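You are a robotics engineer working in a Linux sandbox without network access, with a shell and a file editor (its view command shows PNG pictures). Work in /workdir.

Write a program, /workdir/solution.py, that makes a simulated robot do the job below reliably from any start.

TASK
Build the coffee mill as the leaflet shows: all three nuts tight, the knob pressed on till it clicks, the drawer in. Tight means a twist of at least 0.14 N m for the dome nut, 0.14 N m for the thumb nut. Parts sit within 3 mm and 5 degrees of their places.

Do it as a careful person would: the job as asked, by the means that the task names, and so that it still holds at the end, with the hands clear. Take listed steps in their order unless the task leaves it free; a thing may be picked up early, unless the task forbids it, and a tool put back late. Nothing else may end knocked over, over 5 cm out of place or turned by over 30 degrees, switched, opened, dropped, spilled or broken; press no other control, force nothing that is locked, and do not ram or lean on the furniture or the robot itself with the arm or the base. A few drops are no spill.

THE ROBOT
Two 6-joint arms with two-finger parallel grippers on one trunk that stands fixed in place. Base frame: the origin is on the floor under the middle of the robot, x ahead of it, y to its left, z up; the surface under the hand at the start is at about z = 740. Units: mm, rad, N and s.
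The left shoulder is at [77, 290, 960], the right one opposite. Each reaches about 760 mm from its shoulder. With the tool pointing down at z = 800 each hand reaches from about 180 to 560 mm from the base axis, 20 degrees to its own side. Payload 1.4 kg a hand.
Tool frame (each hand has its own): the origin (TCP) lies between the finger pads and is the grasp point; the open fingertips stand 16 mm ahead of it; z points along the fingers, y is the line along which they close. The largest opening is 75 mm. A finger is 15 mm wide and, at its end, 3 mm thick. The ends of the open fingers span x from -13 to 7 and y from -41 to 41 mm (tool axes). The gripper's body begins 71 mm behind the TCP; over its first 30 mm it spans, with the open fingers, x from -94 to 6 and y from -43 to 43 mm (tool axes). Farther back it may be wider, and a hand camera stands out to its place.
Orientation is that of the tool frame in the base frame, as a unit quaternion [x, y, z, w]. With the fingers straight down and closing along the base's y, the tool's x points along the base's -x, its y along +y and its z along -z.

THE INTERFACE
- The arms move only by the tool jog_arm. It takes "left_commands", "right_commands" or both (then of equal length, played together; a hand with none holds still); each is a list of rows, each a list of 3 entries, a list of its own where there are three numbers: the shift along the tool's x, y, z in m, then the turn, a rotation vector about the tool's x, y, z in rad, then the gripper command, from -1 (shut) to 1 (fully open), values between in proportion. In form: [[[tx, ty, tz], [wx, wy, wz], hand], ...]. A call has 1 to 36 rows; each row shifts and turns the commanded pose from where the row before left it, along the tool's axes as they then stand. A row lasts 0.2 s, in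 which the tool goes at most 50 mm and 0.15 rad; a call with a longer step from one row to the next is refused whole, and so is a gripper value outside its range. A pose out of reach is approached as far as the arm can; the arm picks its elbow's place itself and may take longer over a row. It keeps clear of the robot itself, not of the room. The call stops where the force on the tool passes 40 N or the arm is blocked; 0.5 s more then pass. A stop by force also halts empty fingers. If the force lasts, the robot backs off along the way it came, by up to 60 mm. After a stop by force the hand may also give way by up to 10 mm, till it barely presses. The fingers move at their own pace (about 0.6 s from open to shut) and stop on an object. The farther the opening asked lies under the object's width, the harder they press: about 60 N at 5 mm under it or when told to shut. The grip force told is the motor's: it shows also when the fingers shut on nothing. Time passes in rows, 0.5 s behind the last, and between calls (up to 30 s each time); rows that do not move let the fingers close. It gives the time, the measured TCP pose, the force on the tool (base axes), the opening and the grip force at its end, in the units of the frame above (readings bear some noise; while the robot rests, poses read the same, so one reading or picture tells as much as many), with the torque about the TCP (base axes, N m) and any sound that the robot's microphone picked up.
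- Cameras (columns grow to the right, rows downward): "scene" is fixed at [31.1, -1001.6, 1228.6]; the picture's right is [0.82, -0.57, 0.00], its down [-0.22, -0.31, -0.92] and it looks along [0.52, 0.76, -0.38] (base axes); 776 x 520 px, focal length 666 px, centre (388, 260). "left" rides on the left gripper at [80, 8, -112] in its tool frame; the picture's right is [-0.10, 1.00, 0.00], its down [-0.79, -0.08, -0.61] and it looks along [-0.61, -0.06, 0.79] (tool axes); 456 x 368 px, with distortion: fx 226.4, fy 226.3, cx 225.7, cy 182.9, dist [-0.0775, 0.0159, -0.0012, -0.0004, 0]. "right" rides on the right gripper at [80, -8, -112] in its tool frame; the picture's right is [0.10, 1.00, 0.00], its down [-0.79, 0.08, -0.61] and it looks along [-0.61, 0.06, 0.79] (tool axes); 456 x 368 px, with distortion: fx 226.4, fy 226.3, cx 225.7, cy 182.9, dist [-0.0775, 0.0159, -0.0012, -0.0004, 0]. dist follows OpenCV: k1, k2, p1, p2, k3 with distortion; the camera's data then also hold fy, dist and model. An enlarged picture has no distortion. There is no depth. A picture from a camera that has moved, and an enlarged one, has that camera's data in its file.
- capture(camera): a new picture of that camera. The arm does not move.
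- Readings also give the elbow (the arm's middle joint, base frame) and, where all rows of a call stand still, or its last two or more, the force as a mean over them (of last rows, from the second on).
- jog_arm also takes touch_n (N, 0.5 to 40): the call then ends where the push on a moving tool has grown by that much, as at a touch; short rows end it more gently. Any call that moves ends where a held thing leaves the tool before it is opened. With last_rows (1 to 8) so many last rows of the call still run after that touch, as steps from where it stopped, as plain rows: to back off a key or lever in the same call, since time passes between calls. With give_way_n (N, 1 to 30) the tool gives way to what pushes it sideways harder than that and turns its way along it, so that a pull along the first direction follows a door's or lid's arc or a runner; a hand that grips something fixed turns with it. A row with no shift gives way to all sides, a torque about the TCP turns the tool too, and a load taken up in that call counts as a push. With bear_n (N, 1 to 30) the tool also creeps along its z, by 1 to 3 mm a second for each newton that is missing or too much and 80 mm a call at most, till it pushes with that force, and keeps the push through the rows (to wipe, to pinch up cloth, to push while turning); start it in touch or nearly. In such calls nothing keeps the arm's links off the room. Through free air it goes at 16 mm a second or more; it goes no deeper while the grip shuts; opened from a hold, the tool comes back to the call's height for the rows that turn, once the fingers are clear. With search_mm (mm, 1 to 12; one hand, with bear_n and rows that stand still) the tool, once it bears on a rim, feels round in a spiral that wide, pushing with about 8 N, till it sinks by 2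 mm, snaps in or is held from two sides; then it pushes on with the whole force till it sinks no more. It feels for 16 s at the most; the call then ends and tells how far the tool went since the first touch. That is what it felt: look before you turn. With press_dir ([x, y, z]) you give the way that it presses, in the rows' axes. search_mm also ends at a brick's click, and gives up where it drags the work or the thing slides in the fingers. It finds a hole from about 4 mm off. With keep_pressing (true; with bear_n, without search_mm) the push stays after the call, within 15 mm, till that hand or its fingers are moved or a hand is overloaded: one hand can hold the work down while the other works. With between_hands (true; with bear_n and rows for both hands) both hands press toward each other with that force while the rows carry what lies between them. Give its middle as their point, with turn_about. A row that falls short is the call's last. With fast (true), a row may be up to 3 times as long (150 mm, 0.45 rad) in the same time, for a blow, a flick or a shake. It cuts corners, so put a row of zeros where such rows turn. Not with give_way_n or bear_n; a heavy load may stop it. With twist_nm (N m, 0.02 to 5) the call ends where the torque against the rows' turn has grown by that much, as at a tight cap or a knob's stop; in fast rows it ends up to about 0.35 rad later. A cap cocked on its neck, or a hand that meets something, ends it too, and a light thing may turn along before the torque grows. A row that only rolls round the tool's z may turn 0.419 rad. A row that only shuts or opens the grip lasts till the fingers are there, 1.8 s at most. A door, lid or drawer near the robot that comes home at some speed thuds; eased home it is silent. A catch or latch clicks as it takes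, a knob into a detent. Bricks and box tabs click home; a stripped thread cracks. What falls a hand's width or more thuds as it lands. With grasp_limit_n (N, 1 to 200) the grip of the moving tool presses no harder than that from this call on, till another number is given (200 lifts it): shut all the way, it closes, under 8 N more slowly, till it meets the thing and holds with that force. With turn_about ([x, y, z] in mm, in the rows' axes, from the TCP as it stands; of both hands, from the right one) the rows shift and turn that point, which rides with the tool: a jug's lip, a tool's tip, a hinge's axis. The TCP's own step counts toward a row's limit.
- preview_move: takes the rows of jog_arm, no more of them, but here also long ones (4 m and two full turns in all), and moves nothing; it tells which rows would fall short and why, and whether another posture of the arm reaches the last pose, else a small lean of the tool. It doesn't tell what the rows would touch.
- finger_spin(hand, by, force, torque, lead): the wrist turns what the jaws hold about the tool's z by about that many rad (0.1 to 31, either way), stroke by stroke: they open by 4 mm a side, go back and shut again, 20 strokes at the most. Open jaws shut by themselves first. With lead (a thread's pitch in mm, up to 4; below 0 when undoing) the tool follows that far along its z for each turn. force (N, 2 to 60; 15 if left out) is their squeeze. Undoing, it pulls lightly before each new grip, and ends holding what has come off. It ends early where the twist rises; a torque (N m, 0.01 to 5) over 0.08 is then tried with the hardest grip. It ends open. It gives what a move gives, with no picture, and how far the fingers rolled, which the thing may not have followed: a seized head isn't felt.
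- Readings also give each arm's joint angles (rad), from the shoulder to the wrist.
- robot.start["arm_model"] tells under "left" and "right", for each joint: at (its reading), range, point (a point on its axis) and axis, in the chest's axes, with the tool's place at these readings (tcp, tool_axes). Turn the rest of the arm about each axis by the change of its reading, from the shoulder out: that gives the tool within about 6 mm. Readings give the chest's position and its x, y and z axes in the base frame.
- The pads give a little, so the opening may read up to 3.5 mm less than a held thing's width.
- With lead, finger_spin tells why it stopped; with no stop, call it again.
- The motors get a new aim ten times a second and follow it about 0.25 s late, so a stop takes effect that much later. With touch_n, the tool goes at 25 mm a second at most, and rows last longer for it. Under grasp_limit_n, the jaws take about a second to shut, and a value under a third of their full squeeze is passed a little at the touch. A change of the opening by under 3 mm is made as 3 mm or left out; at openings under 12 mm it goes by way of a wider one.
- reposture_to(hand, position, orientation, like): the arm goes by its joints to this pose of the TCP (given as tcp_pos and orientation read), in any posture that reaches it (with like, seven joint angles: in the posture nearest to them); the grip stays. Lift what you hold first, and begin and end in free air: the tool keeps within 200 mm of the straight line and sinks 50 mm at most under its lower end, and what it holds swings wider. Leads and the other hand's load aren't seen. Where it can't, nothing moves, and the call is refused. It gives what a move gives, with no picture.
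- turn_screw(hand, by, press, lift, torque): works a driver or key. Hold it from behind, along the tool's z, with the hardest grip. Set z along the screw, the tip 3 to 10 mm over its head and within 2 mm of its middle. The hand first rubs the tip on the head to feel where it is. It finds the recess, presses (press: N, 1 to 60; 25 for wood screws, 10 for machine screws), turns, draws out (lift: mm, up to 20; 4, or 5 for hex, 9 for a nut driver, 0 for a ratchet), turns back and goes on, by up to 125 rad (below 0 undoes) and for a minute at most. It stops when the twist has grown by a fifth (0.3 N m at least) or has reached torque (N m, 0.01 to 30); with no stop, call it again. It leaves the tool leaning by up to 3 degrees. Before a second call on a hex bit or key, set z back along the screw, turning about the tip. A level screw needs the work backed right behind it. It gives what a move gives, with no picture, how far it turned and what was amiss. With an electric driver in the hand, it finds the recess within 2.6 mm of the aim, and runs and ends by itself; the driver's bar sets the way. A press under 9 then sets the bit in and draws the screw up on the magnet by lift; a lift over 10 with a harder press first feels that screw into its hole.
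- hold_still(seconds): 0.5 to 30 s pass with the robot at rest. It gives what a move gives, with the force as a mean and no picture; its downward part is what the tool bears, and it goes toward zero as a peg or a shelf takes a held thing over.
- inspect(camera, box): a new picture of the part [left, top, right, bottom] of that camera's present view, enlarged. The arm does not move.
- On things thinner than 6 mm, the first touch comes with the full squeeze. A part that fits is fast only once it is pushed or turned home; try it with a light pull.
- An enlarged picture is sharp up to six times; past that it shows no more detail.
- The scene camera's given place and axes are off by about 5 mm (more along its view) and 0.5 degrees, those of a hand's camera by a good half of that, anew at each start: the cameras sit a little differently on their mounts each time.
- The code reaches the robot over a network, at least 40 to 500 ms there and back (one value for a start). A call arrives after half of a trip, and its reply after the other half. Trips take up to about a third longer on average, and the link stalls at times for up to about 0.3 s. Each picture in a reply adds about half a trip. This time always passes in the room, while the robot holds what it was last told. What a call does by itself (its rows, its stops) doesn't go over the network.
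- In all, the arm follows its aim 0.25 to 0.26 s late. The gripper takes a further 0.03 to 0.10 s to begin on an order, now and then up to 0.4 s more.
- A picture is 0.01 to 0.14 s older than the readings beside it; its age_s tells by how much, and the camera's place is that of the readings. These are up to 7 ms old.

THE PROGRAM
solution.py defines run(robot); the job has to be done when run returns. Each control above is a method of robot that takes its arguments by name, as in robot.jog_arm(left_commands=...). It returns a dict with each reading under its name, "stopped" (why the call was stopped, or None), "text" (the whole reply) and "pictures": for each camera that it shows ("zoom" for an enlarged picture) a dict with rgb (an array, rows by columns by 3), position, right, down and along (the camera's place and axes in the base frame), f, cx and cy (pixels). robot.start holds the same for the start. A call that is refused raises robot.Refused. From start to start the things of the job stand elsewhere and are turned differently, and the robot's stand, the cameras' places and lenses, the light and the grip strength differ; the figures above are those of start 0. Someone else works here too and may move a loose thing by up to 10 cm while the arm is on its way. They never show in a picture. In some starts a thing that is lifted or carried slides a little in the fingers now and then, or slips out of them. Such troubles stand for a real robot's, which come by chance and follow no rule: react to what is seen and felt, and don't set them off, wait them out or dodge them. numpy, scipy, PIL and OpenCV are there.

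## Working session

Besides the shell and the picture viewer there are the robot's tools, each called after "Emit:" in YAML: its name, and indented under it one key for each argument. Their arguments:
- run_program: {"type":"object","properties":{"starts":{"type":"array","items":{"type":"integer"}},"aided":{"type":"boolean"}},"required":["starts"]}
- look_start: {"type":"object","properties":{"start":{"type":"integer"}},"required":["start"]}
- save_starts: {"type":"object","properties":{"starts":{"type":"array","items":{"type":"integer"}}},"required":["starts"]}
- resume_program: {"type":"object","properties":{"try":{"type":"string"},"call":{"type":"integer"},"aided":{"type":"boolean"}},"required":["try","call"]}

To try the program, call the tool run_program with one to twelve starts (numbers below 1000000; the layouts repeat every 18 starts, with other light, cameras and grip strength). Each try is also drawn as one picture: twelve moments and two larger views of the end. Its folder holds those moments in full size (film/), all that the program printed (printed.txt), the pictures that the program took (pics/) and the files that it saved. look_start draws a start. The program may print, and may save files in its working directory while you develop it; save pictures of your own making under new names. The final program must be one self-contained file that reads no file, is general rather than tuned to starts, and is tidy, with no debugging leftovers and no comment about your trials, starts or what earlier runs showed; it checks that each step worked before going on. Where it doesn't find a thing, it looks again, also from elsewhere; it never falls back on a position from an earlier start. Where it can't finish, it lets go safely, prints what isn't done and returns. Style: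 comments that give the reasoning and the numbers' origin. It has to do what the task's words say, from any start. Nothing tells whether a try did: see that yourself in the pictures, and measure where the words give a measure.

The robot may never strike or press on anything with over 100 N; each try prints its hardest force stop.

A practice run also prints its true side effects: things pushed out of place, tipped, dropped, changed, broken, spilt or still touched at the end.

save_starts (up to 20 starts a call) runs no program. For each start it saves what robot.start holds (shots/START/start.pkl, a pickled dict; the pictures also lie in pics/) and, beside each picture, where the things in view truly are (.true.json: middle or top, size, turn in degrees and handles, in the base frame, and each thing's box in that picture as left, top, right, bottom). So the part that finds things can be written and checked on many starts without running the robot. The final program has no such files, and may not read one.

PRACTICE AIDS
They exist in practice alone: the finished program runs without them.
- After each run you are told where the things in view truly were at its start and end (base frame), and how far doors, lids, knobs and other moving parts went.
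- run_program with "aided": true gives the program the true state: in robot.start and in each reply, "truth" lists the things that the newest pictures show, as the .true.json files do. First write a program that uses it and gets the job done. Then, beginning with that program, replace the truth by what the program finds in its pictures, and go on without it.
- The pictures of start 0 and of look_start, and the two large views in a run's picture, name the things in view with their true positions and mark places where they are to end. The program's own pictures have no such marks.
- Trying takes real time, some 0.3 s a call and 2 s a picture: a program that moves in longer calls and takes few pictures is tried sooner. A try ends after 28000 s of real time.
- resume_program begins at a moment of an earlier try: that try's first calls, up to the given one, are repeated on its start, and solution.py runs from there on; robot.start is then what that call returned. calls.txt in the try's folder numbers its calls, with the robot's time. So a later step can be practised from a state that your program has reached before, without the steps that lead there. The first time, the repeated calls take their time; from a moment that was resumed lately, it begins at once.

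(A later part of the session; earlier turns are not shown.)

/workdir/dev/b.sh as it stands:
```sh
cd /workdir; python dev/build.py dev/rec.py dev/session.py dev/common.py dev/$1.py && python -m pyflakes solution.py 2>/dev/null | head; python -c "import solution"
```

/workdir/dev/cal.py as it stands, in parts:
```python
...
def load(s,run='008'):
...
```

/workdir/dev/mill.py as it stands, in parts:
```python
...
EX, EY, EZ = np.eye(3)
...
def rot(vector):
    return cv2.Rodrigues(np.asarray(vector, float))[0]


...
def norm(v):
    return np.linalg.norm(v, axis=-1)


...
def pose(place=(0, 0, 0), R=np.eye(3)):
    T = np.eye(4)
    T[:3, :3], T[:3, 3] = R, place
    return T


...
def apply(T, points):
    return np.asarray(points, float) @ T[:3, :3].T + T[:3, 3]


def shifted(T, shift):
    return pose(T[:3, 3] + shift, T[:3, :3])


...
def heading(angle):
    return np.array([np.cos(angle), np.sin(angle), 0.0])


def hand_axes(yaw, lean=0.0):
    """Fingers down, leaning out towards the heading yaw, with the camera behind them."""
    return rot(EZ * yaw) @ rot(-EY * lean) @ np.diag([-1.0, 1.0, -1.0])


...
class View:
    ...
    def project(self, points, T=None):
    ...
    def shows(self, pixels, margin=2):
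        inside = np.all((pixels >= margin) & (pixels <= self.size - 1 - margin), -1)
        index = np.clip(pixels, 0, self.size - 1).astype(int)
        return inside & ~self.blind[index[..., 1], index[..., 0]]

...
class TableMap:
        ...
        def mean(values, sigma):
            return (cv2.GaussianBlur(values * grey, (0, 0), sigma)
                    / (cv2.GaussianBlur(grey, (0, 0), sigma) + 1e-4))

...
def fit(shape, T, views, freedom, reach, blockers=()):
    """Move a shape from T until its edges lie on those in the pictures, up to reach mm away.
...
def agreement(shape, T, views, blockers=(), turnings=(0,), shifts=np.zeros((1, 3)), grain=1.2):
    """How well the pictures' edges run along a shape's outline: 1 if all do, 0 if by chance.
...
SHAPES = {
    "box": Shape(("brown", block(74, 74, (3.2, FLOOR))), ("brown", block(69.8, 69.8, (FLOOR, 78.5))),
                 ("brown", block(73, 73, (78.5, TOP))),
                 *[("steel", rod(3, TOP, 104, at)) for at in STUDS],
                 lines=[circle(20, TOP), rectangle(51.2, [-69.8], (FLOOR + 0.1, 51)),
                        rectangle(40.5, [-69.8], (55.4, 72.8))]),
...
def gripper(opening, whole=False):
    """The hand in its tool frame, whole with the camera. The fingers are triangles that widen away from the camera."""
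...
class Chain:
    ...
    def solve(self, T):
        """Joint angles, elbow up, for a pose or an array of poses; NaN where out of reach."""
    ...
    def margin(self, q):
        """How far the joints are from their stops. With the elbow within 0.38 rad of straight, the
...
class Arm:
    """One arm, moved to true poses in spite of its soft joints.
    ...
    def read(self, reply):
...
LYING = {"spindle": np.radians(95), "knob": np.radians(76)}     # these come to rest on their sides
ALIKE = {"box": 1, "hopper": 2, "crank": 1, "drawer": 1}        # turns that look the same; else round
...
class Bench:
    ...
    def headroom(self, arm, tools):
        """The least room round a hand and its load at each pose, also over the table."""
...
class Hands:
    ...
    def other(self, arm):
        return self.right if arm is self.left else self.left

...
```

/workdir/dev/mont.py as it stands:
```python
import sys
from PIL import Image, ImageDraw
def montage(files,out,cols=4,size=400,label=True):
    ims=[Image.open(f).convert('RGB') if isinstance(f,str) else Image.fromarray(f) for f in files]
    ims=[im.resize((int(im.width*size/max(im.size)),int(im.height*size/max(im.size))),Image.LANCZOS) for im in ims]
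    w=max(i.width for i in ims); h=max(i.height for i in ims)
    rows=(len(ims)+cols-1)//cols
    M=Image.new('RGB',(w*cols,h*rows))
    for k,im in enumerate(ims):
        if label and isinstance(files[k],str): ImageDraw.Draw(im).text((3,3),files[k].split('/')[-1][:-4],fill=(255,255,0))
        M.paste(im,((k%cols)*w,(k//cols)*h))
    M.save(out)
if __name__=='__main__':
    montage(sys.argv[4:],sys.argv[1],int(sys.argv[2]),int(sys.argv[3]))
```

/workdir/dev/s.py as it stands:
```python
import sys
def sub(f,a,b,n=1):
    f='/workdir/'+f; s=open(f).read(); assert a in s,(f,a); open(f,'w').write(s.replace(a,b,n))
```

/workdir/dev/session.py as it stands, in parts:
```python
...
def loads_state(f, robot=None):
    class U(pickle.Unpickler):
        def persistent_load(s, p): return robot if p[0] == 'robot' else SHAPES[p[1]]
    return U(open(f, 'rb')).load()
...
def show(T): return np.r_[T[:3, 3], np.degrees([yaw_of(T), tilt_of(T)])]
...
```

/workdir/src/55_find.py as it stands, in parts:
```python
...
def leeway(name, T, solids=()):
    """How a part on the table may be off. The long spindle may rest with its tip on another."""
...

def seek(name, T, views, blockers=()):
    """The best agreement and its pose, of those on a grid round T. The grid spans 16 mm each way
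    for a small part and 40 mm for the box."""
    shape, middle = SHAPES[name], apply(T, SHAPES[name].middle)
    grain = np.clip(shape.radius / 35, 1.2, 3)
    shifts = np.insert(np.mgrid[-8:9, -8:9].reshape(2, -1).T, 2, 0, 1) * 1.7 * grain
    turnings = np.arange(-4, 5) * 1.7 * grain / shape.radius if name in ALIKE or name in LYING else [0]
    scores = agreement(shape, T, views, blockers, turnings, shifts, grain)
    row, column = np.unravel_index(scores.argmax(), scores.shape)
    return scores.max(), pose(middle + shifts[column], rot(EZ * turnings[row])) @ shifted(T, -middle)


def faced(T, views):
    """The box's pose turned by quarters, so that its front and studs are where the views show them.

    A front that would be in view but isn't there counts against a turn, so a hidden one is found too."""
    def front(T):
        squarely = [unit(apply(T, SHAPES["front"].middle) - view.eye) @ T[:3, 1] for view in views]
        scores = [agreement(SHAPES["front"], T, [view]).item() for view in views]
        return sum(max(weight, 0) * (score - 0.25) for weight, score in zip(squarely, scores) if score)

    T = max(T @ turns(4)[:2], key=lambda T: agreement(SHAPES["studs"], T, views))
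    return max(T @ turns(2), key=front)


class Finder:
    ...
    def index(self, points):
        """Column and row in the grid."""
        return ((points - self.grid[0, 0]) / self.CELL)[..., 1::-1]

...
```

```bash
cd /workdir && export OMP_NUM_THREADS=1 OPENBLAS_NUM_THREADS=1; cp -r src /tmp/src_044; python - <<'EOF'
import sys; sys.path.insert(0,'dev')
from s import sub
a=open('src/55_find.py').read()
i=a.index('def seek('); j=a.index('def faced(')
a=a[:i]+'''def seek(name, T, views, blockers=()):
    """The best agreement and its pose, of those on a grid round T; near ones are preferred.

    The spindle's sides mirror the table, and only at a fine grain outdo the edge of its shadow."""
    shape, middle = SHAPES[name], apply(T, SHAPES[name].middle)
    grain = 0.8 if name == "spindle" else np.clip(shape.radius / 35, 1.2, 3)
    count, step = 11 if name == "spindle" else 8, 1.7 * grain
    grid = np.insert(np.mgrid[-count:count + 1, -count:count + 1].reshape(2, -1).T, 2, 0, 1)
    turnings = np.arange(-(count // 2), count // 2 + 1) if name in ALIKE or name in LYING else np.zeros(1)
    scores = agreement(shape, T, views, blockers, turnings * step / shape.radius, grid * step, grain)
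    far = (norm(grid) ** 2 + turnings[:, None] ** 2) / count ** 2
    row, column = np.unravel_index((scores - 0.1 * far).argmax(), scores.shape)
    turn = rot(EZ * turnings[row] * step / shape.radius)
    return scores[row, column], pose(middle + grid[column] * step, turn) @ shifted(T, -middle)


'''+a[j:]
open('src/55_find.py','w').write(a)
EOF
sh dev/b.sh e8; cat > dev/t32.py <<'EOF'
from off import *
OFF={'36':(5,-4.3),'37':(1.5,-3),'39':(3,-1),'44':(.7,1),'50':(3,-1),'51':(-2.5,3.3)}
from collections import defaultdict
R=defaultdict(list)
for f in sorted(glob.glob('/workdir/cases/*again*')):
    name,T0,views,bl,truth=loads_state(f); sh=SHAPES[name]; tag=os.path.basename(f)[9:16]
    if tag=='44_0190': continue
    s1,T1=seek(name,T0,views,bl)
    for reach in (4,2,1.2):
        T2,b=fit(sh,T1,views,leeway(name,T1,bl),reach,bl)
        R[name if name in('spindle','box','hopper','crank') else 'round',reach].append((norm((apply(T2,sh.middle)-apply(truth,sh.middle))[:2]+OFF[tag[:2]]),b,s1))
    # the same view, with the thing imagined 45 mm aside
    for d in ((0,50,0),(0,-50,0)):
        T=shifted(T0,np.array(d)); 
        if views[0].shows(views[0].project(apply(T,sh.middle))): s1,T1=seek(name,T,views,bl); R['absent '+('spindle' if name=='spindle' else 'box' if name=='box' else 'other'),2].append((0,fit(sh,T1,views,leeway(name,T1,bl),2,bl)[1],s1))
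for k,v in sorted(R.items()):
    v=np.array(v); print(k,len(v),'err rms %.1f max %.1f'%(np.sqrt((v[:,0]**2).mean()),v[:,0].max()),'borne',np.percentile(v[:,1],[0,10,50,90,100]),'seek',np.percentile(v[:,2],[0,10,50,90,100]))
EOF
python dev/t32.py
```

```text
('absent box', 2) 24 err rms 0.0 max 0.0 borne [0.04 0.07 0.1  0.37 0.55] seek [0.06 0.06 0.14 0.2  0.33]
('absent other', 2) 54 err rms 0.0 max 0.0 borne [0.01 0.02 0.06 0.13 0.31] seek [0.   0.01 0.03 0.11 0.35]
('absent spindle', 2) 68 err rms 0.0 max 0.0 borne [0.01 0.02 0.05 0.15 0.42] seek [-0.01  0.    0.02  0.17  0.27]
('box', 1.2) 14 err rms 1.8 max 4.0 borne [0.35 0.4  0.62 0.77 0.83] seek [0.2  0.22 0.29 0.46 0.49]
('box', 2) 14 err rms 1.9 max 4.7 borne [0.37 0.41 0.62 0.76 0.84] seek [0.2  0.22 0.29 0.46 0.49]
('box', 4) 14 err rms 1.7 max 3.5 borne [0.38 0.4  0.62 0.76 0.84] seek [0.2  0.22 0.29 0.46 0.49]
('crank', 1.2) 2 err rms 4.6 max 6.4 borne [0.49 0.51 0.61 0.7  0.73] seek [0.43 0.44 0.45 0.46 0.47]
('crank', 2) 2 err rms 4.6 max 6.4 borne [0.48 0.51 0.6  0.69 0.72] seek [0.43 0.44 0.45 0.46 0.47]
('crank', 4) 2 err rms 2.4 max 3.1 borne [0.56 0.57 0.65 0.72 0.74] seek [0.43 0.44 0.45 0.46 0.47]
('hopper', 1.2) 2 err rms 3.2 max 3.7 borne [0.42 0.42 0.43 0.43 0.44] seek [0.41 0.41 0.42 0.43 0.43]
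('hopper', 2) 2 err rms 2.3 max 2.7 borne [0.4  0.41 0.42 0.43 0.43] seek [0.41 0.41 0.42 0.43 0.43]
('hopper', 4) 2 err rms 1.0 max 1.4 borne [0.42 0.43 0.48 0.53 0.54] seek [0.41 0.41 0.42 0.43 0.43]
('round', 1.2) 48 err rms 1.5 max 5.6 borne [0.36 0.5  0.72 0.86 0.89] seek [0.26 0.46 0.58 0.71 0.72]
('round', 2) 48 err rms 1.5 max 5.6 borne [0.36 0.51 0.71 0.87 0.88] seek [0.26 0.46 0.58 0.71 0.72]
('round', 4) 48 err rms 1.4 max 5.3 borne [0.35 0.5  0.71 0.87 0.88] seek [0.26 0.46 0.58 0.71 0.72]
('spindle', 1.2) 36 err rms 1.1 max 3.0 borne [0.26 0.38 0.54 0.65 0.7 ] seek [0.25 0.3  0.37 0.41 0.45]
('spindle', 2) 36 err rms 1.1 max 2.9 borne [0.25 0.41 0.55 0.64 0.7 ] seek [0.25 0.3  0.37 0.41 0.45]
('spindle', 4) 36 err rms 0.9 max 1.9 borne [0.25 0.43 0.56 0.64 0.71] seek [0.25 0.3  0.37 0.41 0.45]
```

```bash
cd /workdir && export OMP_NUM_THREADS=1 OPENBLAS_NUM_THREADS=1; cat > dev/t33.py <<'EOF'
from off import *
for f in sorted(glob.glob('/workdir/cases/*watch*')):
    self,point,but=loads_state(f); arm=self.left; other=self.right; print(f,point,other.chain.base, show(arm.T))
    home = np.arctan2(*(other.chain.base - point)[1::-1])
    for swing, slope, distance in product(np.radians(range(-60, 21, 20)), np.radians([20, 30, 40]),(270, 330, 390)):
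        way = heading(home + swing)
        eye = point + distance * (way * np.cos(slope) + EZ * np.sin(slope))
        R = hand_axes(home + swing + np.pi, np.radians(53) - slope)
        tool = pose(eye - R @ other.mount[:3, 3], R)
        aside = norm((apply(tool, gripper(Arm.OPEN).knots) - point)[:, :2]).min()
        m=other.chain.margin(other.chain.solve(tool))
        if m>0.05: print(np.degrees([swing,slope]).round(),distance,tool[:3,3].round(),'margin %.2f aside %.0f head %.0f'%(m,aside,min(self.bench.headroom(other,[tool]))), other.chain.solve(tool))
    print(other.chain.low,other.chain.high)
EOF
python dev/t33.py
```

```text
/workdir/cases/044_start37_0160_watch.pkl [371.18 134.07 833.  ] [  59.9 -300.2  919. ] [362.1  127.57 945.23  43.65 130.01]
[-60.  20.] 270 [246. 151. 875.] margin 0.42 aside 79 head -13 [1.29 0.84 1.07 1.11 2.14 1.35]
[-60.  20.] 330 [190. 157. 895.] margin 0.28 aside 132 head 7 [1.41 0.82 1.02 1.26 2.15 1.49]
[-60.  20.] 390 [134. 163. 916.] margin 0.09 aside 187 head 20 [1.53 0.86 0.87 1.45 2.15 1.64]
[-60.  30.] 270 [255. 151. 896.] margin 0.26 aside 57 head -17 [1.21 0.88 0.88 1.27 1.96 1.29]
[-60.  30.] 330 [203. 156. 926.] margin 0.12 aside 105 head 3 [1.32 0.85 0.81 1.41 1.97 1.4 ]
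[-40.  20.] 270 [247. 107. 875.] margin 0.87 aside 79 head -17 [1.24 0.53 1.61 0.66 2.04 0.91]
[-40.  20.] 330 [193.  94. 895.] margin 0.77 aside 132 head -18 [1.36 0.42 1.68 0.76 2.08 1.04]
[-40.  20.] 390 [138.  80. 916.] margin 0.64 aside 187 head -32 [1.5  0.34 1.71 0.9  2.11 1.19]
[-40.  30.] 270 [256. 110. 896.] margin 0.61 aside 57 head -17 [1.17 0.61 1.35 0.93 1.89 0.88]
[-40.  30.] 330 [206.  97. 926.] margin 0.52 aside 105 head -12 [1.27 0.48 1.43 1.01 1.91 0.98]
[-40.  30.] 390 [156.  84. 956.] margin 0.40 aside 155 head -6 [1.38 0.39 1.45 1.13 1.93 1.1 ]
[-40.  40.] 270 [269. 113. 915.] margin 0.32 aside 39 head -21 [1.09 0.77 1.   1.22 1.74 0.83]
[-40.  40.] 330 [224. 102. 954.] margin 0.24 aside 75 head -13 [1.17 0.63 1.07 1.3  1.75 0.91]
[-40.  40.] 390 [180.  90. 993.] margin 0.12 aside 118 head -5 [1.26 0.54 1.07 1.41 1.76 1.  ]
[-20.  20.] 270 [264.  67. 875.] margin 0.99 aside 79 head -22 [1.13 0.34 1.91 0.38 1.85 0.45]
[-20.  20.] 330 [217.  35. 895.] margin 0.79 aside 132 head -30 [1.22 0.14 2.06 0.45 1.89 0.54]
[-20.  20.] 390 [171.   3. 916.] margin 0.61 aside 187 head -17 [ 1.33 -0.04  2.17  0.57  1.94  0.65]
[-20.  30.] 270 [271.  72. 896.] margin 0.81 aside 57 head -29 [1.08 0.45 1.6  0.72 1.75 0.45]
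[-20.  30.] 330 [229.  43. 926.] margin 0.75 aside 105 head -32 [1.15 0.26 1.74 0.79 1.78 0.51]
[-20.  30.] 390 [186.  13. 956.] margin 0.64 aside 155 head -17 [1.23 0.09 1.83 0.89 1.8  0.59]
[-20.  40.] 270 [282.  79. 915.] margin 0.46 aside 39 head -33 [1.04 0.64 1.22 1.08 1.67 0.43]
[-20.  40.] 330 [244.  53. 954.] margin 0.40 aside 75 head -31 [1.08 0.46 1.35 1.14 1.68 0.47]
[-20.  40.] 390 [206.  27. 993.] margin 0.30 aside 118 head -25 [1.14 0.3  1.41 1.23 1.69 0.53]
[ 0. 20.] 270 [293.  34. 875.] margin 0.91 aside 79 head -23 [0.96 0.26 2.02 0.28 1.58 0.01]
[ 0. 20.] 330 [261. -12. 895.] margin 0.68 aside 132 head -34 [0.97 0.03 2.2  0.33 1.58 0.01]
[ 0. 20.] 390 [228. -58. 916.] margin 0.42 aside 187 head -17 [ 0.97 -0.23  2.34  0.45  1.58  0.02]
[ 0. 30.] 270 [299.  42. 896.] margin 0.89 aside 57 head -31 [0.96 0.39 1.7  0.65 1.58 0.01]
[ 0. 30.] 330 [268.  -1. 926.] margin 0.82 aside 105 head -31 [0.96 0.17 1.86 0.71 1.58 0.01]
[ 0. 30.] 390 [238. -43. 956.] margin 0.61 aside 155 head -17 [ 0.97 -0.04  1.97  0.81  1.58  0.02]
[ 0. 40.] 270 [306.  52. 915.] margin 0.51 aside 39 head -27 [0.96 0.59 1.3  1.03 1.57 0.01]
[ 0. 40.] 330 [279.  15. 954.] margin 0.46 aside 75 head -23 [0.96 0.39 1.44 1.08 1.57 0.01]
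[ 0. 40.] 390 [253. -23. 993.] margin 0.36 aside 118 head -23 [0.96 0.21 1.53 1.18 1.57 0.01]
[20. 20.] 270 [332.  14. 875.] margin 0.97 aside 79 head -17 [ 0.79  0.32  1.93  0.37  1.3  -0.43]
[20. 20.] 330 [317. -41. 895.] margin 0.77 aside 132 head -24 [ 0.71  0.12  2.09  0.44  1.26 -0.51]
[20. 20.] 390 [302. -95. 916.] margin 0.58 aside 187 head 4 [ 0.59 -0.07  2.19  0.56  1.21 -0.62]
[20. 30.] 270 [335.  22. 896.] margin 0.82 aside 57 head -17 [ 0.84  0.44  1.63  0.71  1.4  -0.43]
[20. 30.] 330 [321. -28. 926.] margin 0.76 aside 105 head -18 [ 0.77  0.24  1.77  0.78  1.37 -0.49]
[20. 30.] 390 [307. -78. 956.] margin 0.65 aside 155 head -12 [ 0.69  0.06  1.86  0.89  1.35 -0.57]
[20. 40.] 270 [338.  35. 915.] margin 0.47 aside 39 head -22 [ 0.88  0.62  1.25  1.06  1.48 -0.41]
[20. 40.] 330 [326. -10. 954.] margin 0.41 aside 75 head -17 [ 0.84  0.44  1.38  1.12  1.47 -0.45]
[20. 40.] 390 [313. -54. 993.] margin 0.31 aside 118 head -11 [ 0.78  0.28  1.44  1.23  1.46 -0.51]
[-2.58 -1.54  0.03 -1.54  0.03 -2.06] [3.02 2.06 3.05 1.54 3.11 2.06]
/workdir/cases/044_start51_0340_watch.pkl [400.71 110.98 833.  ] [  60.  -300.1  919.2] [392.38 107.08 944.71  43.85 130.83]
[-60.  20.] 270 [278. 141. 874.] margin 0.41 aside 76 head -9 [1.22 0.86 1.04 1.13 2.14 1.35]
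[-60.  20.] 330 [223. 151. 895.] margin 0.26 aside 130 head 13 [1.34 0.84 0.98 1.28 2.15 1.49]
[-60.  20.] 390 [167. 160. 915.] margin 0.07 aside 186 head 32 [1.46 0.88 0.83 1.46 2.15 1.63]
[-60.  30.] 270 [287. 140. 896.] margin 0.21 aside 54 head -16 [1.14 0.91 0.83 1.29 1.96 1.29]
[-60.  30.] 330 [236. 148. 926.] margin 0.10 aside 102 head 6 [1.25 0.88 0.76 1.43 1.97 1.4 ]
[-40.  20.] 270 [275.  98. 874.] margin 0.86 aside 76 head -16 [1.17 0.54 1.59 0.67 2.04 0.91]
[-40.  20.] 330 [220.  87. 895.] margin 0.77 aside 130 head -5 [1.29 0.43 1.66 0.77 2.08 1.04]
[-40.  20.] 390 [164.  77. 915.] margin 0.63 aside 186 head -8 [1.43 0.35 1.69 0.9  2.11 1.19]
[-40.  30.] 270 [284.  99. 896.] margin 0.60 aside 54 head -17 [1.1  0.63 1.33 0.93 1.89 0.88]
[-40.  30.] 330 [233.  90. 926.] margin 0.52 aside 102 head -9 [1.2  0.5  1.41 1.02 1.91 0.98]
[-40.  30.] 390 [182.  81. 956.] margin 0.40 aside 153 head 4 [1.32 0.4  1.42 1.14 1.93 1.1 ]
[-40.  40.] 270 [297. 101. 915.] margin 0.30 aside 35 head -17 [1.03 0.79 0.97 1.23 1.74 0.84]
[-40.  40.] 330 [252.  93. 953.] margin 0.23 aside 73 head -14 [1.11 0.65 1.05 1.31 1.75 0.91]
[-40.  40.] 390 [206.  85. 992.] margin 0.11 aside 116 head 4 [1.2  0.56 1.04 1.42 1.76 1.  ]
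[-20.  20.] 270 [288.  56. 874.] margin 1.00 aside 76 head -19 [1.07 0.35 1.9  0.39 1.85 0.46]
[-20.  20.] 330 [239.  27. 895.] margin 0.80 aside 130 head -30 [1.15 0.15 2.05 0.45 1.89 0.54]
[-20.  20.] 390 [190.  -1. 915.] margin 0.62 aside 186 head -15 [ 1.27 -0.03  2.16  0.57  1.95  0.65]
[-20.  30.] 270 [295.  60. 896.] margin 0.81 aside 54 head -29 [1.02 0.46 1.59 0.73 1.76 0.46]
[-20.  30.] 330 [251.  34. 926.] margin 0.75 aside 102 head -21 [1.09 0.27 1.73 0.79 1.78 0.52]
[-20.  30.] 390 [206.   8. 956.] margin 0.64 aside 153 head -18 [1.17 0.1  1.82 0.9  1.81 0.6 ]
[-20.  40.] 270 [306.  67. 915.] margin 0.45 aside 35 head -28 [0.97 0.65 1.21 1.08 1.67 0.43]
[-20.  40.] 330 [267.  43. 953.] margin 0.40 aside 73 head -24 [1.02 0.47 1.34 1.14 1.68 0.48]
[-20.  40.] 390 [227.  20. 992.] margin 0.30 aside 116 head -21 [1.08 0.31 1.4  1.24 1.69 0.54]
[ 0. 20.] 270 [313.  20. 874.] margin 0.92 aside 76 head -17 [0.9  0.27 2.02 0.28 1.58 0.02]
[ 0. 20.] 330 [277. -23. 895.] margin 0.68 aside 130 head -29 [0.91 0.03 2.2  0.33 1.59 0.03]
[ 0. 20.] 390 [241. -67. 915.] margin 0.43 aside 186 head -17 [ 0.92 -0.22  2.34  0.45  1.59  0.03]
[ 0. 30.] 270 [319.  27. 896.] margin 0.89 aside 54 head -29 [0.9  0.4  1.7  0.65 1.58 0.02]
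[ 0. 30.] 330 [286. -13. 926.] margin 0.83 aside 102 head -26 [0.91 0.18 1.86 0.71 1.58 0.02]
[ 0. 30.] 390 [253. -53. 956.] margin 0.61 aside 153 head -17 [ 0.91 -0.04  1.97  0.81  1.58  0.03]
[ 0. 40.] 270 [327.  37. 915.] margin 0.51 aside 35 head -17 [0.9  0.59 1.3  1.02 1.58 0.02]
[ 0. 40.] 330 [298.   2. 953.] margin 0.46 aside 73 head -17 [0.9  0.39 1.44 1.08 1.58 0.02]
[ 0. 40.] 390 [269. -34. 992.] margin 0.36 aside 116 head -15 [0.91 0.21 1.53 1.17 1.58 0.03]
[20. 20.] 270 [350.  -4. 874.] margin 0.97 aside 76 head -23 [ 0.73  0.32  1.94  0.36  1.31 -0.42]
[20. 20.] 330 [331. -57. 895.] margin 0.76 aside 130 head -28 [ 0.65  0.11  2.1   0.43  1.27 -0.5 ]
[20. 20.] 390 [ 312. -110.  915.] margin 0.57 aside 186 head -10 [ 0.54 -0.08  2.21  0.55  1.22 -0.61]
[20. 30.] 270 [353.   4. 896.] margin 0.83 aside 54 head -22 [ 0.78  0.43  1.64  0.7   1.4  -0.42]
[20. 30.] 330 [335. -45. 926.] margin 0.77 aside 102 head -19 [ 0.72  0.24  1.78  0.77  1.38 -0.48]
[20. 30.] 390 [318. -94. 956.] margin 0.65 aside 153 head -23 [ 0.63  0.06  1.87  0.88  1.35 -0.56]
[20. 40.] 270 [357.  16. 915.] margin 0.48 aside 35 head -25 [ 0.82  0.61  1.26  1.06  1.48 -0.4 ]
[20. 40.] 330 [342. -27. 953.] margin 0.42 aside 73 head -21 [ 0.78  0.43  1.39  1.12  1.47 -0.44]
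[20. 40.] 390 [326. -70. 992.] margin 0.32 aside 116 head -18 [ 0.72  0.27  1.45  1.22  1.46 -0.5 ]
[-2.58 -1.54  0.03 -1.54  0.03 -2.06] [3.02 2.06 3.05 1.54 3.11 2.06]
```

```bash
cd /workdir && python - <<'EOF'
import pickle, numpy as np
L=pickle.load(open('runs/044_start51/log.pkl','rb'))
for n,name,k,r in L[575:]:
    print(n,name,len(k.get('left_commands',[])),r['time'],r['left_tcp_pos'],r['left_joint angles'],r['left_wrist_force'],[ (t['centre'],t.get('tilt')) for t in r.get('truth') or [] if 'spindle' in t['name'] or 'box' in t['name']], r['stopped'])
for n,name,k,r in L[397:400]: print(n,r['left_joint angles'],r['text'][-420:])
EOF
```

```text
576 jog_arm 1 1230.6 [388.4, 96.3, 901.4] [0.969, 0.614, 0.0, 1.738, 0.944, 2.449, -1.302] [-1.0, -0.2, 8.4] [([399.0, 115.0, 792.0], 0), ([400.0, 115.0, 858.0], 0)] None
577 jog_arm 1 1231.6 [388.4, 96.3, 900.9] [0.967, 0.614, 0.0, 1.74, 0.941, 2.447, -1.304] [-0.3, 0.5, 10.9] [([399.0, 115.0, 792.0], 0), ([400.0, 115.0, 858.0], 0)] NoneTraceback (most recent call last):
  File "<stdin>", line 4, in <module>
KeyError: 'time'
```

```bash
cd /workdir && python - <<'EOF'
import pickle, numpy as np
L=pickle.load(open('runs/044_start51/log.pkl','rb'))
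for n,name,k,r in L[579:]:
    if 'time' in r: print(n,name,len(k.get('left_commands',[])),r['time'],r['left_tcp_pos'],r['left_joint angles'],r['left_wrist_force'],[ (t['centre'],t.get('tilt')) for t in r.get('truth') or [] if 'spindle' in t['name'] or 'box' in t['name']], r['stopped'])
for n,name,k,r in L[397:399]: print(n,r['left_joint angles'],r['text'][-330:])
EOF
```

```text
580 jog_arm 8 1235.3 [384.5, 96.7, 916.6] [0.941, 0.55, 0.0, 1.677, 1.049, 2.299, -1.323] [1.0, 1.3, -1.7] [([399.0, 115.0, 792.0], 0), ([393.0, 113.0, 870.0], 2)] None
581 jog_arm 30 1238.8 [422.0, 196.2, 849.7] [0.538, 0.506, 0.0, 1.826, 0.693, 1.969, -0.89] [-0.1, 1.4, 1.2] [([401.0, 114.0, 792.0], 0), ([428.0, 178.0, 835.0], 97)] stopped in row 13 (left hand): the force on the tool passed its limit at 40 N (the readings are from after the stop); the commanded pose is now the measured one
582 jog_arm 0 1240.5 [421.9, 195.8, 849.9] [0.539, 0.506, 0.0, 1.826, 0.695, 1.97, -0.895] [0.3, 0.5, 0.0] [([401.0, 114.0, 792.0], 0), ([427.0, 178.0, 835.0], 97)] None
583 jog_arm 27 1246.9 [137.0, 552.0, 1005.7] [-1.272, 0.134, 0.0, 1.578, 1.424, 1.574, 0.005] [0.4, -0.1, -2.2] [([413.0, 136.0, 792.0], 0), ([155.0, 571.0, 1001.0], 110)] None
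398 [-0.501, 0.614, 0.0, 2.117, -0.279, 1.702, 0.026] .0, 0.04, 0.03]
right_grip_width: 74.9
right_grasp_force: 0.0
right_joint angles: [-1.29, 0.099, 0.0, 1.593, 1.407, 1.571, 0.007]
right_elbow: [72.9, -345.1, 1223.0]
right joints allow a turn about the tool's z of: [2.094, -2.094]
chest position: [-0.0, -0.1, 960.1]
chest axes: [[1.0, 0.0, 0.0], [0.0, 1.0, 0.0], [0.0, 0.0, 1.0]]
399 [-0.75, 0.178, 0.0, 1.642, 1.513, 1.635, 0.274] 02, -0.02, 0.01]
right_grip_width: 74.9
right_grasp_force: 0.0
right_joint angles: [-1.29, 0.099, 0.0, 1.592, 1.407, 1.571, 0.007]
right_elbow: [72.9, -345.1, 1223.0]
left joints allow a turn about the tool's z of: [1.745, -0.873]
chest position: [-0.0, -0.1, 960.1]
chest axes: [[1.0, 0.0, 0.0], [0.0, 1.0, 0.0], [0.0, 0.0, 1.0]]
```

```bash
cd /workdir && python - <<'EOF'
import pickle, numpy as np
np.set_printoptions(suppress=True, linewidth=200)
L=pickle.load(open('runs/044_start51/log.pkl','rb'))
for n in (580,):
    _,name,k,r=L[n-1]; print(np.round([np.r_[np.array(x[0])*1000,x[1],x[2]] for x in k['left_commands']],3)); print(r['text'].split('chest axes')[1])
print(L[398][3]['text'].split('chest axes')[1], L[398][3]['text'][:600])
import glob
for f in glob.glob('runs/044*/log.pkl'):
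    for n,name,k,r in pickle.load(open(f,'rb')):
        if 'out of reach' in r['text'] or r.get('stopped'): print(f,n,[l for l in r['text'].split('\n') if 'reach' in l or 'stopped' in l])
EOF
```

```text
[[ 19.774   4.65  -16.216  -0.009  -0.011  -0.011  -1.   ]
 [  9.436   0.278  -7.43    0.001   0.001   0.003  -1.   ]
 [  8.818   0.176  -7.872   0.      0.      0.     -1.   ]
 [  8.811   0.179  -7.872   0.      0.      0.     -1.   ]
 [  8.183   0.115  -8.322  -0.001  -0.001  -0.003  -1.   ]
 [  0.      0.      0.      0.      0.      0.     -1.   ]
 [  0.      0.      0.      0.      0.      0.     -1.   ]
 [ -8.419  -0.714   6.237   0.008   0.001   0.005  -1.   ]]
: [[1.0, 0.0, 0.0], [0.0, 1.0, 0.0], [0.0, 0.0, 1.0]]
: [[1.0, 0.0, 0.0], [0.0, 1.0, 0.0], [0.0, 0.0, 1.0]] time: 866.5
left_tcp_pos: [230.0, 456.7, 989.5]
left_orientation: [-0.485, 0.869, 0.008, -0.1]
left_wrist_force: [-0.2, 0.6, -1.3]
left_wrist_torque: [0.03, -0.01, -0.01]
left_grip_width: 74.9
left_grasp_force: 0.0
left_joint angles: [-0.75, 0.178, 0.0, 1.642, 1.513, 1.635, 0.274]
left_elbow: [108.9, 345.1, 1220.0]
left hand out of reach, approached as far as the arm can: row 11 (row 11: joint 4 at its end (1 is at the shoulder); short by 12.0 mm and 0.017 rad)
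right_tcp_pos: [133.3, -552.7, 1010.5]
right_orientation: [0.604, 0.797, -0.012, 0.017]
right_wrist_force: [-0.2, 2.3, -0.6]
right_wri
runs/044_start51/log.pkl 399 ['left hand out of reach, approached as far as the arm can: row 11 (row 11: joint 4 at its end (1 is at the shoulder); short by 12.0 mm and 0.017 rad)']
runs/044_start51/log.pkl 581 ['stopped in row 13 (left hand): the force on the tool passed its limit at 40 N (the readings are from after the stop); the commanded pose is now the measured one']
runs/044_start39/log.pkl 72 ['stopped in row 8 (left hand): the held thing left the tool; the commanded pose is now the measured one']
```

```bash
cd /workdir && python - <<'EOF'
import pickle, numpy as np
np.set_printoptions(suppress=True, linewidth=200)
L=pickle.load(open('runs/044_start51/log.pkl','rb'))
for n,name,k,r in L[566:582]:
    if 'time' in r: print(n,len(k.get('left_commands',[])),np.sum([x[0] for x in k['left_commands']],0).round(4)*1000 if 'left_commands' in k else '',np.sum([x[1] for x in k['left_commands']],0).round(3) if 'left_commands' in k else '',r['left_tcp_pos'],r['left_joint angles'],r['left_wrist_force'],r['left_wrist_torque'])
EOF
ls runs/044_start51/snaps | tail -3; python dev/mont.py v/a.png 3 560 runs/044_start51/snaps/02[678]*
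```

```text
567 2 [ 0.  -1.2  3.1] [0.009 0.03  0.02 ] [391.5, 100.2, 930.3] [0.956, 0.565, 0.0, 1.7, 1.033, 2.461, -1.306] [-1.2, 0.2, 5.4] [0.12, -0.02, 0.02]
568 2 [-2.1 -1.5  0.4] [ 0.007 -0.021  0.002] [390.6, 100.2, 930.4] [0.956, 0.555, 0.0, 1.7, 1.031, 2.442, -1.306] [0.1, 1.0, 4.1] [0.21, -0.09, 0.03]
569 2 [ 0.2 -1.5 -0.8] [-0.001  0.002 -0.001] [391.0, 100.7, 930.3] [0.953, 0.557, 0.0, 1.7, 1.03, 2.442, -1.306] [-2.3, 0.2, 7.8] [0.08, 0.03, 0.0]
570 1 [-10.3  -2.9   4.9] [ 0.016 -0.038  0.006] [391.0, 100.5, 930.0] [0.953, 0.555, 0.0, 1.702, 1.028, 2.44, -1.306] [-0.9, 0.3, 8.9] [0.16, -0.08, 0.0]
571 15 [ 4.9 -0.3 -2.5] [-0.003  0.018 -0.   ] [390.6, 101.1, 930.0] [0.955, 0.548, 0.0, 1.716, 1.012, 2.447, -1.311] [-1.7, 0.7, 6.8] [0.15, -0.07, 0.01]
572 1 [10.3  2.8 -5.2] [-0.016  0.038 -0.006] [390.6, 101.1, 930.5] [0.955, 0.548, 0.0, 1.714, 1.014, 2.449, -1.309] [-1.8, 1.6, 4.2] [0.08, -0.02, -0.01]
573 2 [-0.9  2.1 -0.9] [-0.013 -0.023 -0.022] [386.6, 95.8, 919.1] [0.955, 0.543, 0.0, 1.714, 0.991, 2.363, -1.309] [1.2, 1.3, -0.4] [0.19, -0.07, -0.01]
574 4 [-8.3 -1.8  9.3] [0.011 0.024 0.022] [388.3, 98.2, 903.4] [0.962, 0.606, 0.0, 1.733, 0.96, 2.433, -1.304] [-0.4, 0.7, 2.8] [0.03, -0.07, -0.04]
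575 4 [-15.5  -1.   10.2] [-0.002  0.005  0.006] [388.9, 97.0, 902.0] [0.967, 0.614, 0.0, 1.738, 0.946, 2.45, -1.302] [-0.8, 0.2, 6.4] [0.0, 0.11, -0.04]
576 1 [-10.1  -3.2   4.6] [ 0.016 -0.038  0.006] [388.4, 96.3, 901.4] [0.969, 0.614, 0.0, 1.738, 0.944, 2.449, -1.302] [-1.0, -0.2, 8.4] [0.06, 0.05, -0.01]
577 1 [-9.9 -3.2  4.8] [ 0.016 -0.037  0.006] [388.4, 96.3, 900.9] [0.967, 0.614, 0.0, 1.74, 0.941, 2.447, -1.304] [-0.3, 0.5, 10.9] [0.04, 0.02, 0.02]
580 8 [ 46.6   4.7 -41.5] [-0.    -0.01  -0.005] [384.5, 96.7, 916.6] [0.941, 0.55, 0.0, 1.677, 1.049, 2.299, -1.323] [1.0, 1.3, -1.7] [0.09, -0.15, -0.03]
581 30 [192.1 200.8 295.3] [-0.027 -0.57  -2.903] [422.0, 196.2, 849.7] [0.538, 0.506, 0.0, 1.826, 0.693, 1.969, -0.89] [-0.1, 1.4, 1.2] [0.04, -0.05, 0.04]
582 0   [421.9, 195.8, 849.9] [0.539, 0.506, 0.0, 1.826, 0.695, 1.97, -0.895] [0.3, 0.5, 0.0] [-0.01, 0.0, 0.0]
026_box.jpg
027_spindle.jpg
028_spindle.jpg
```

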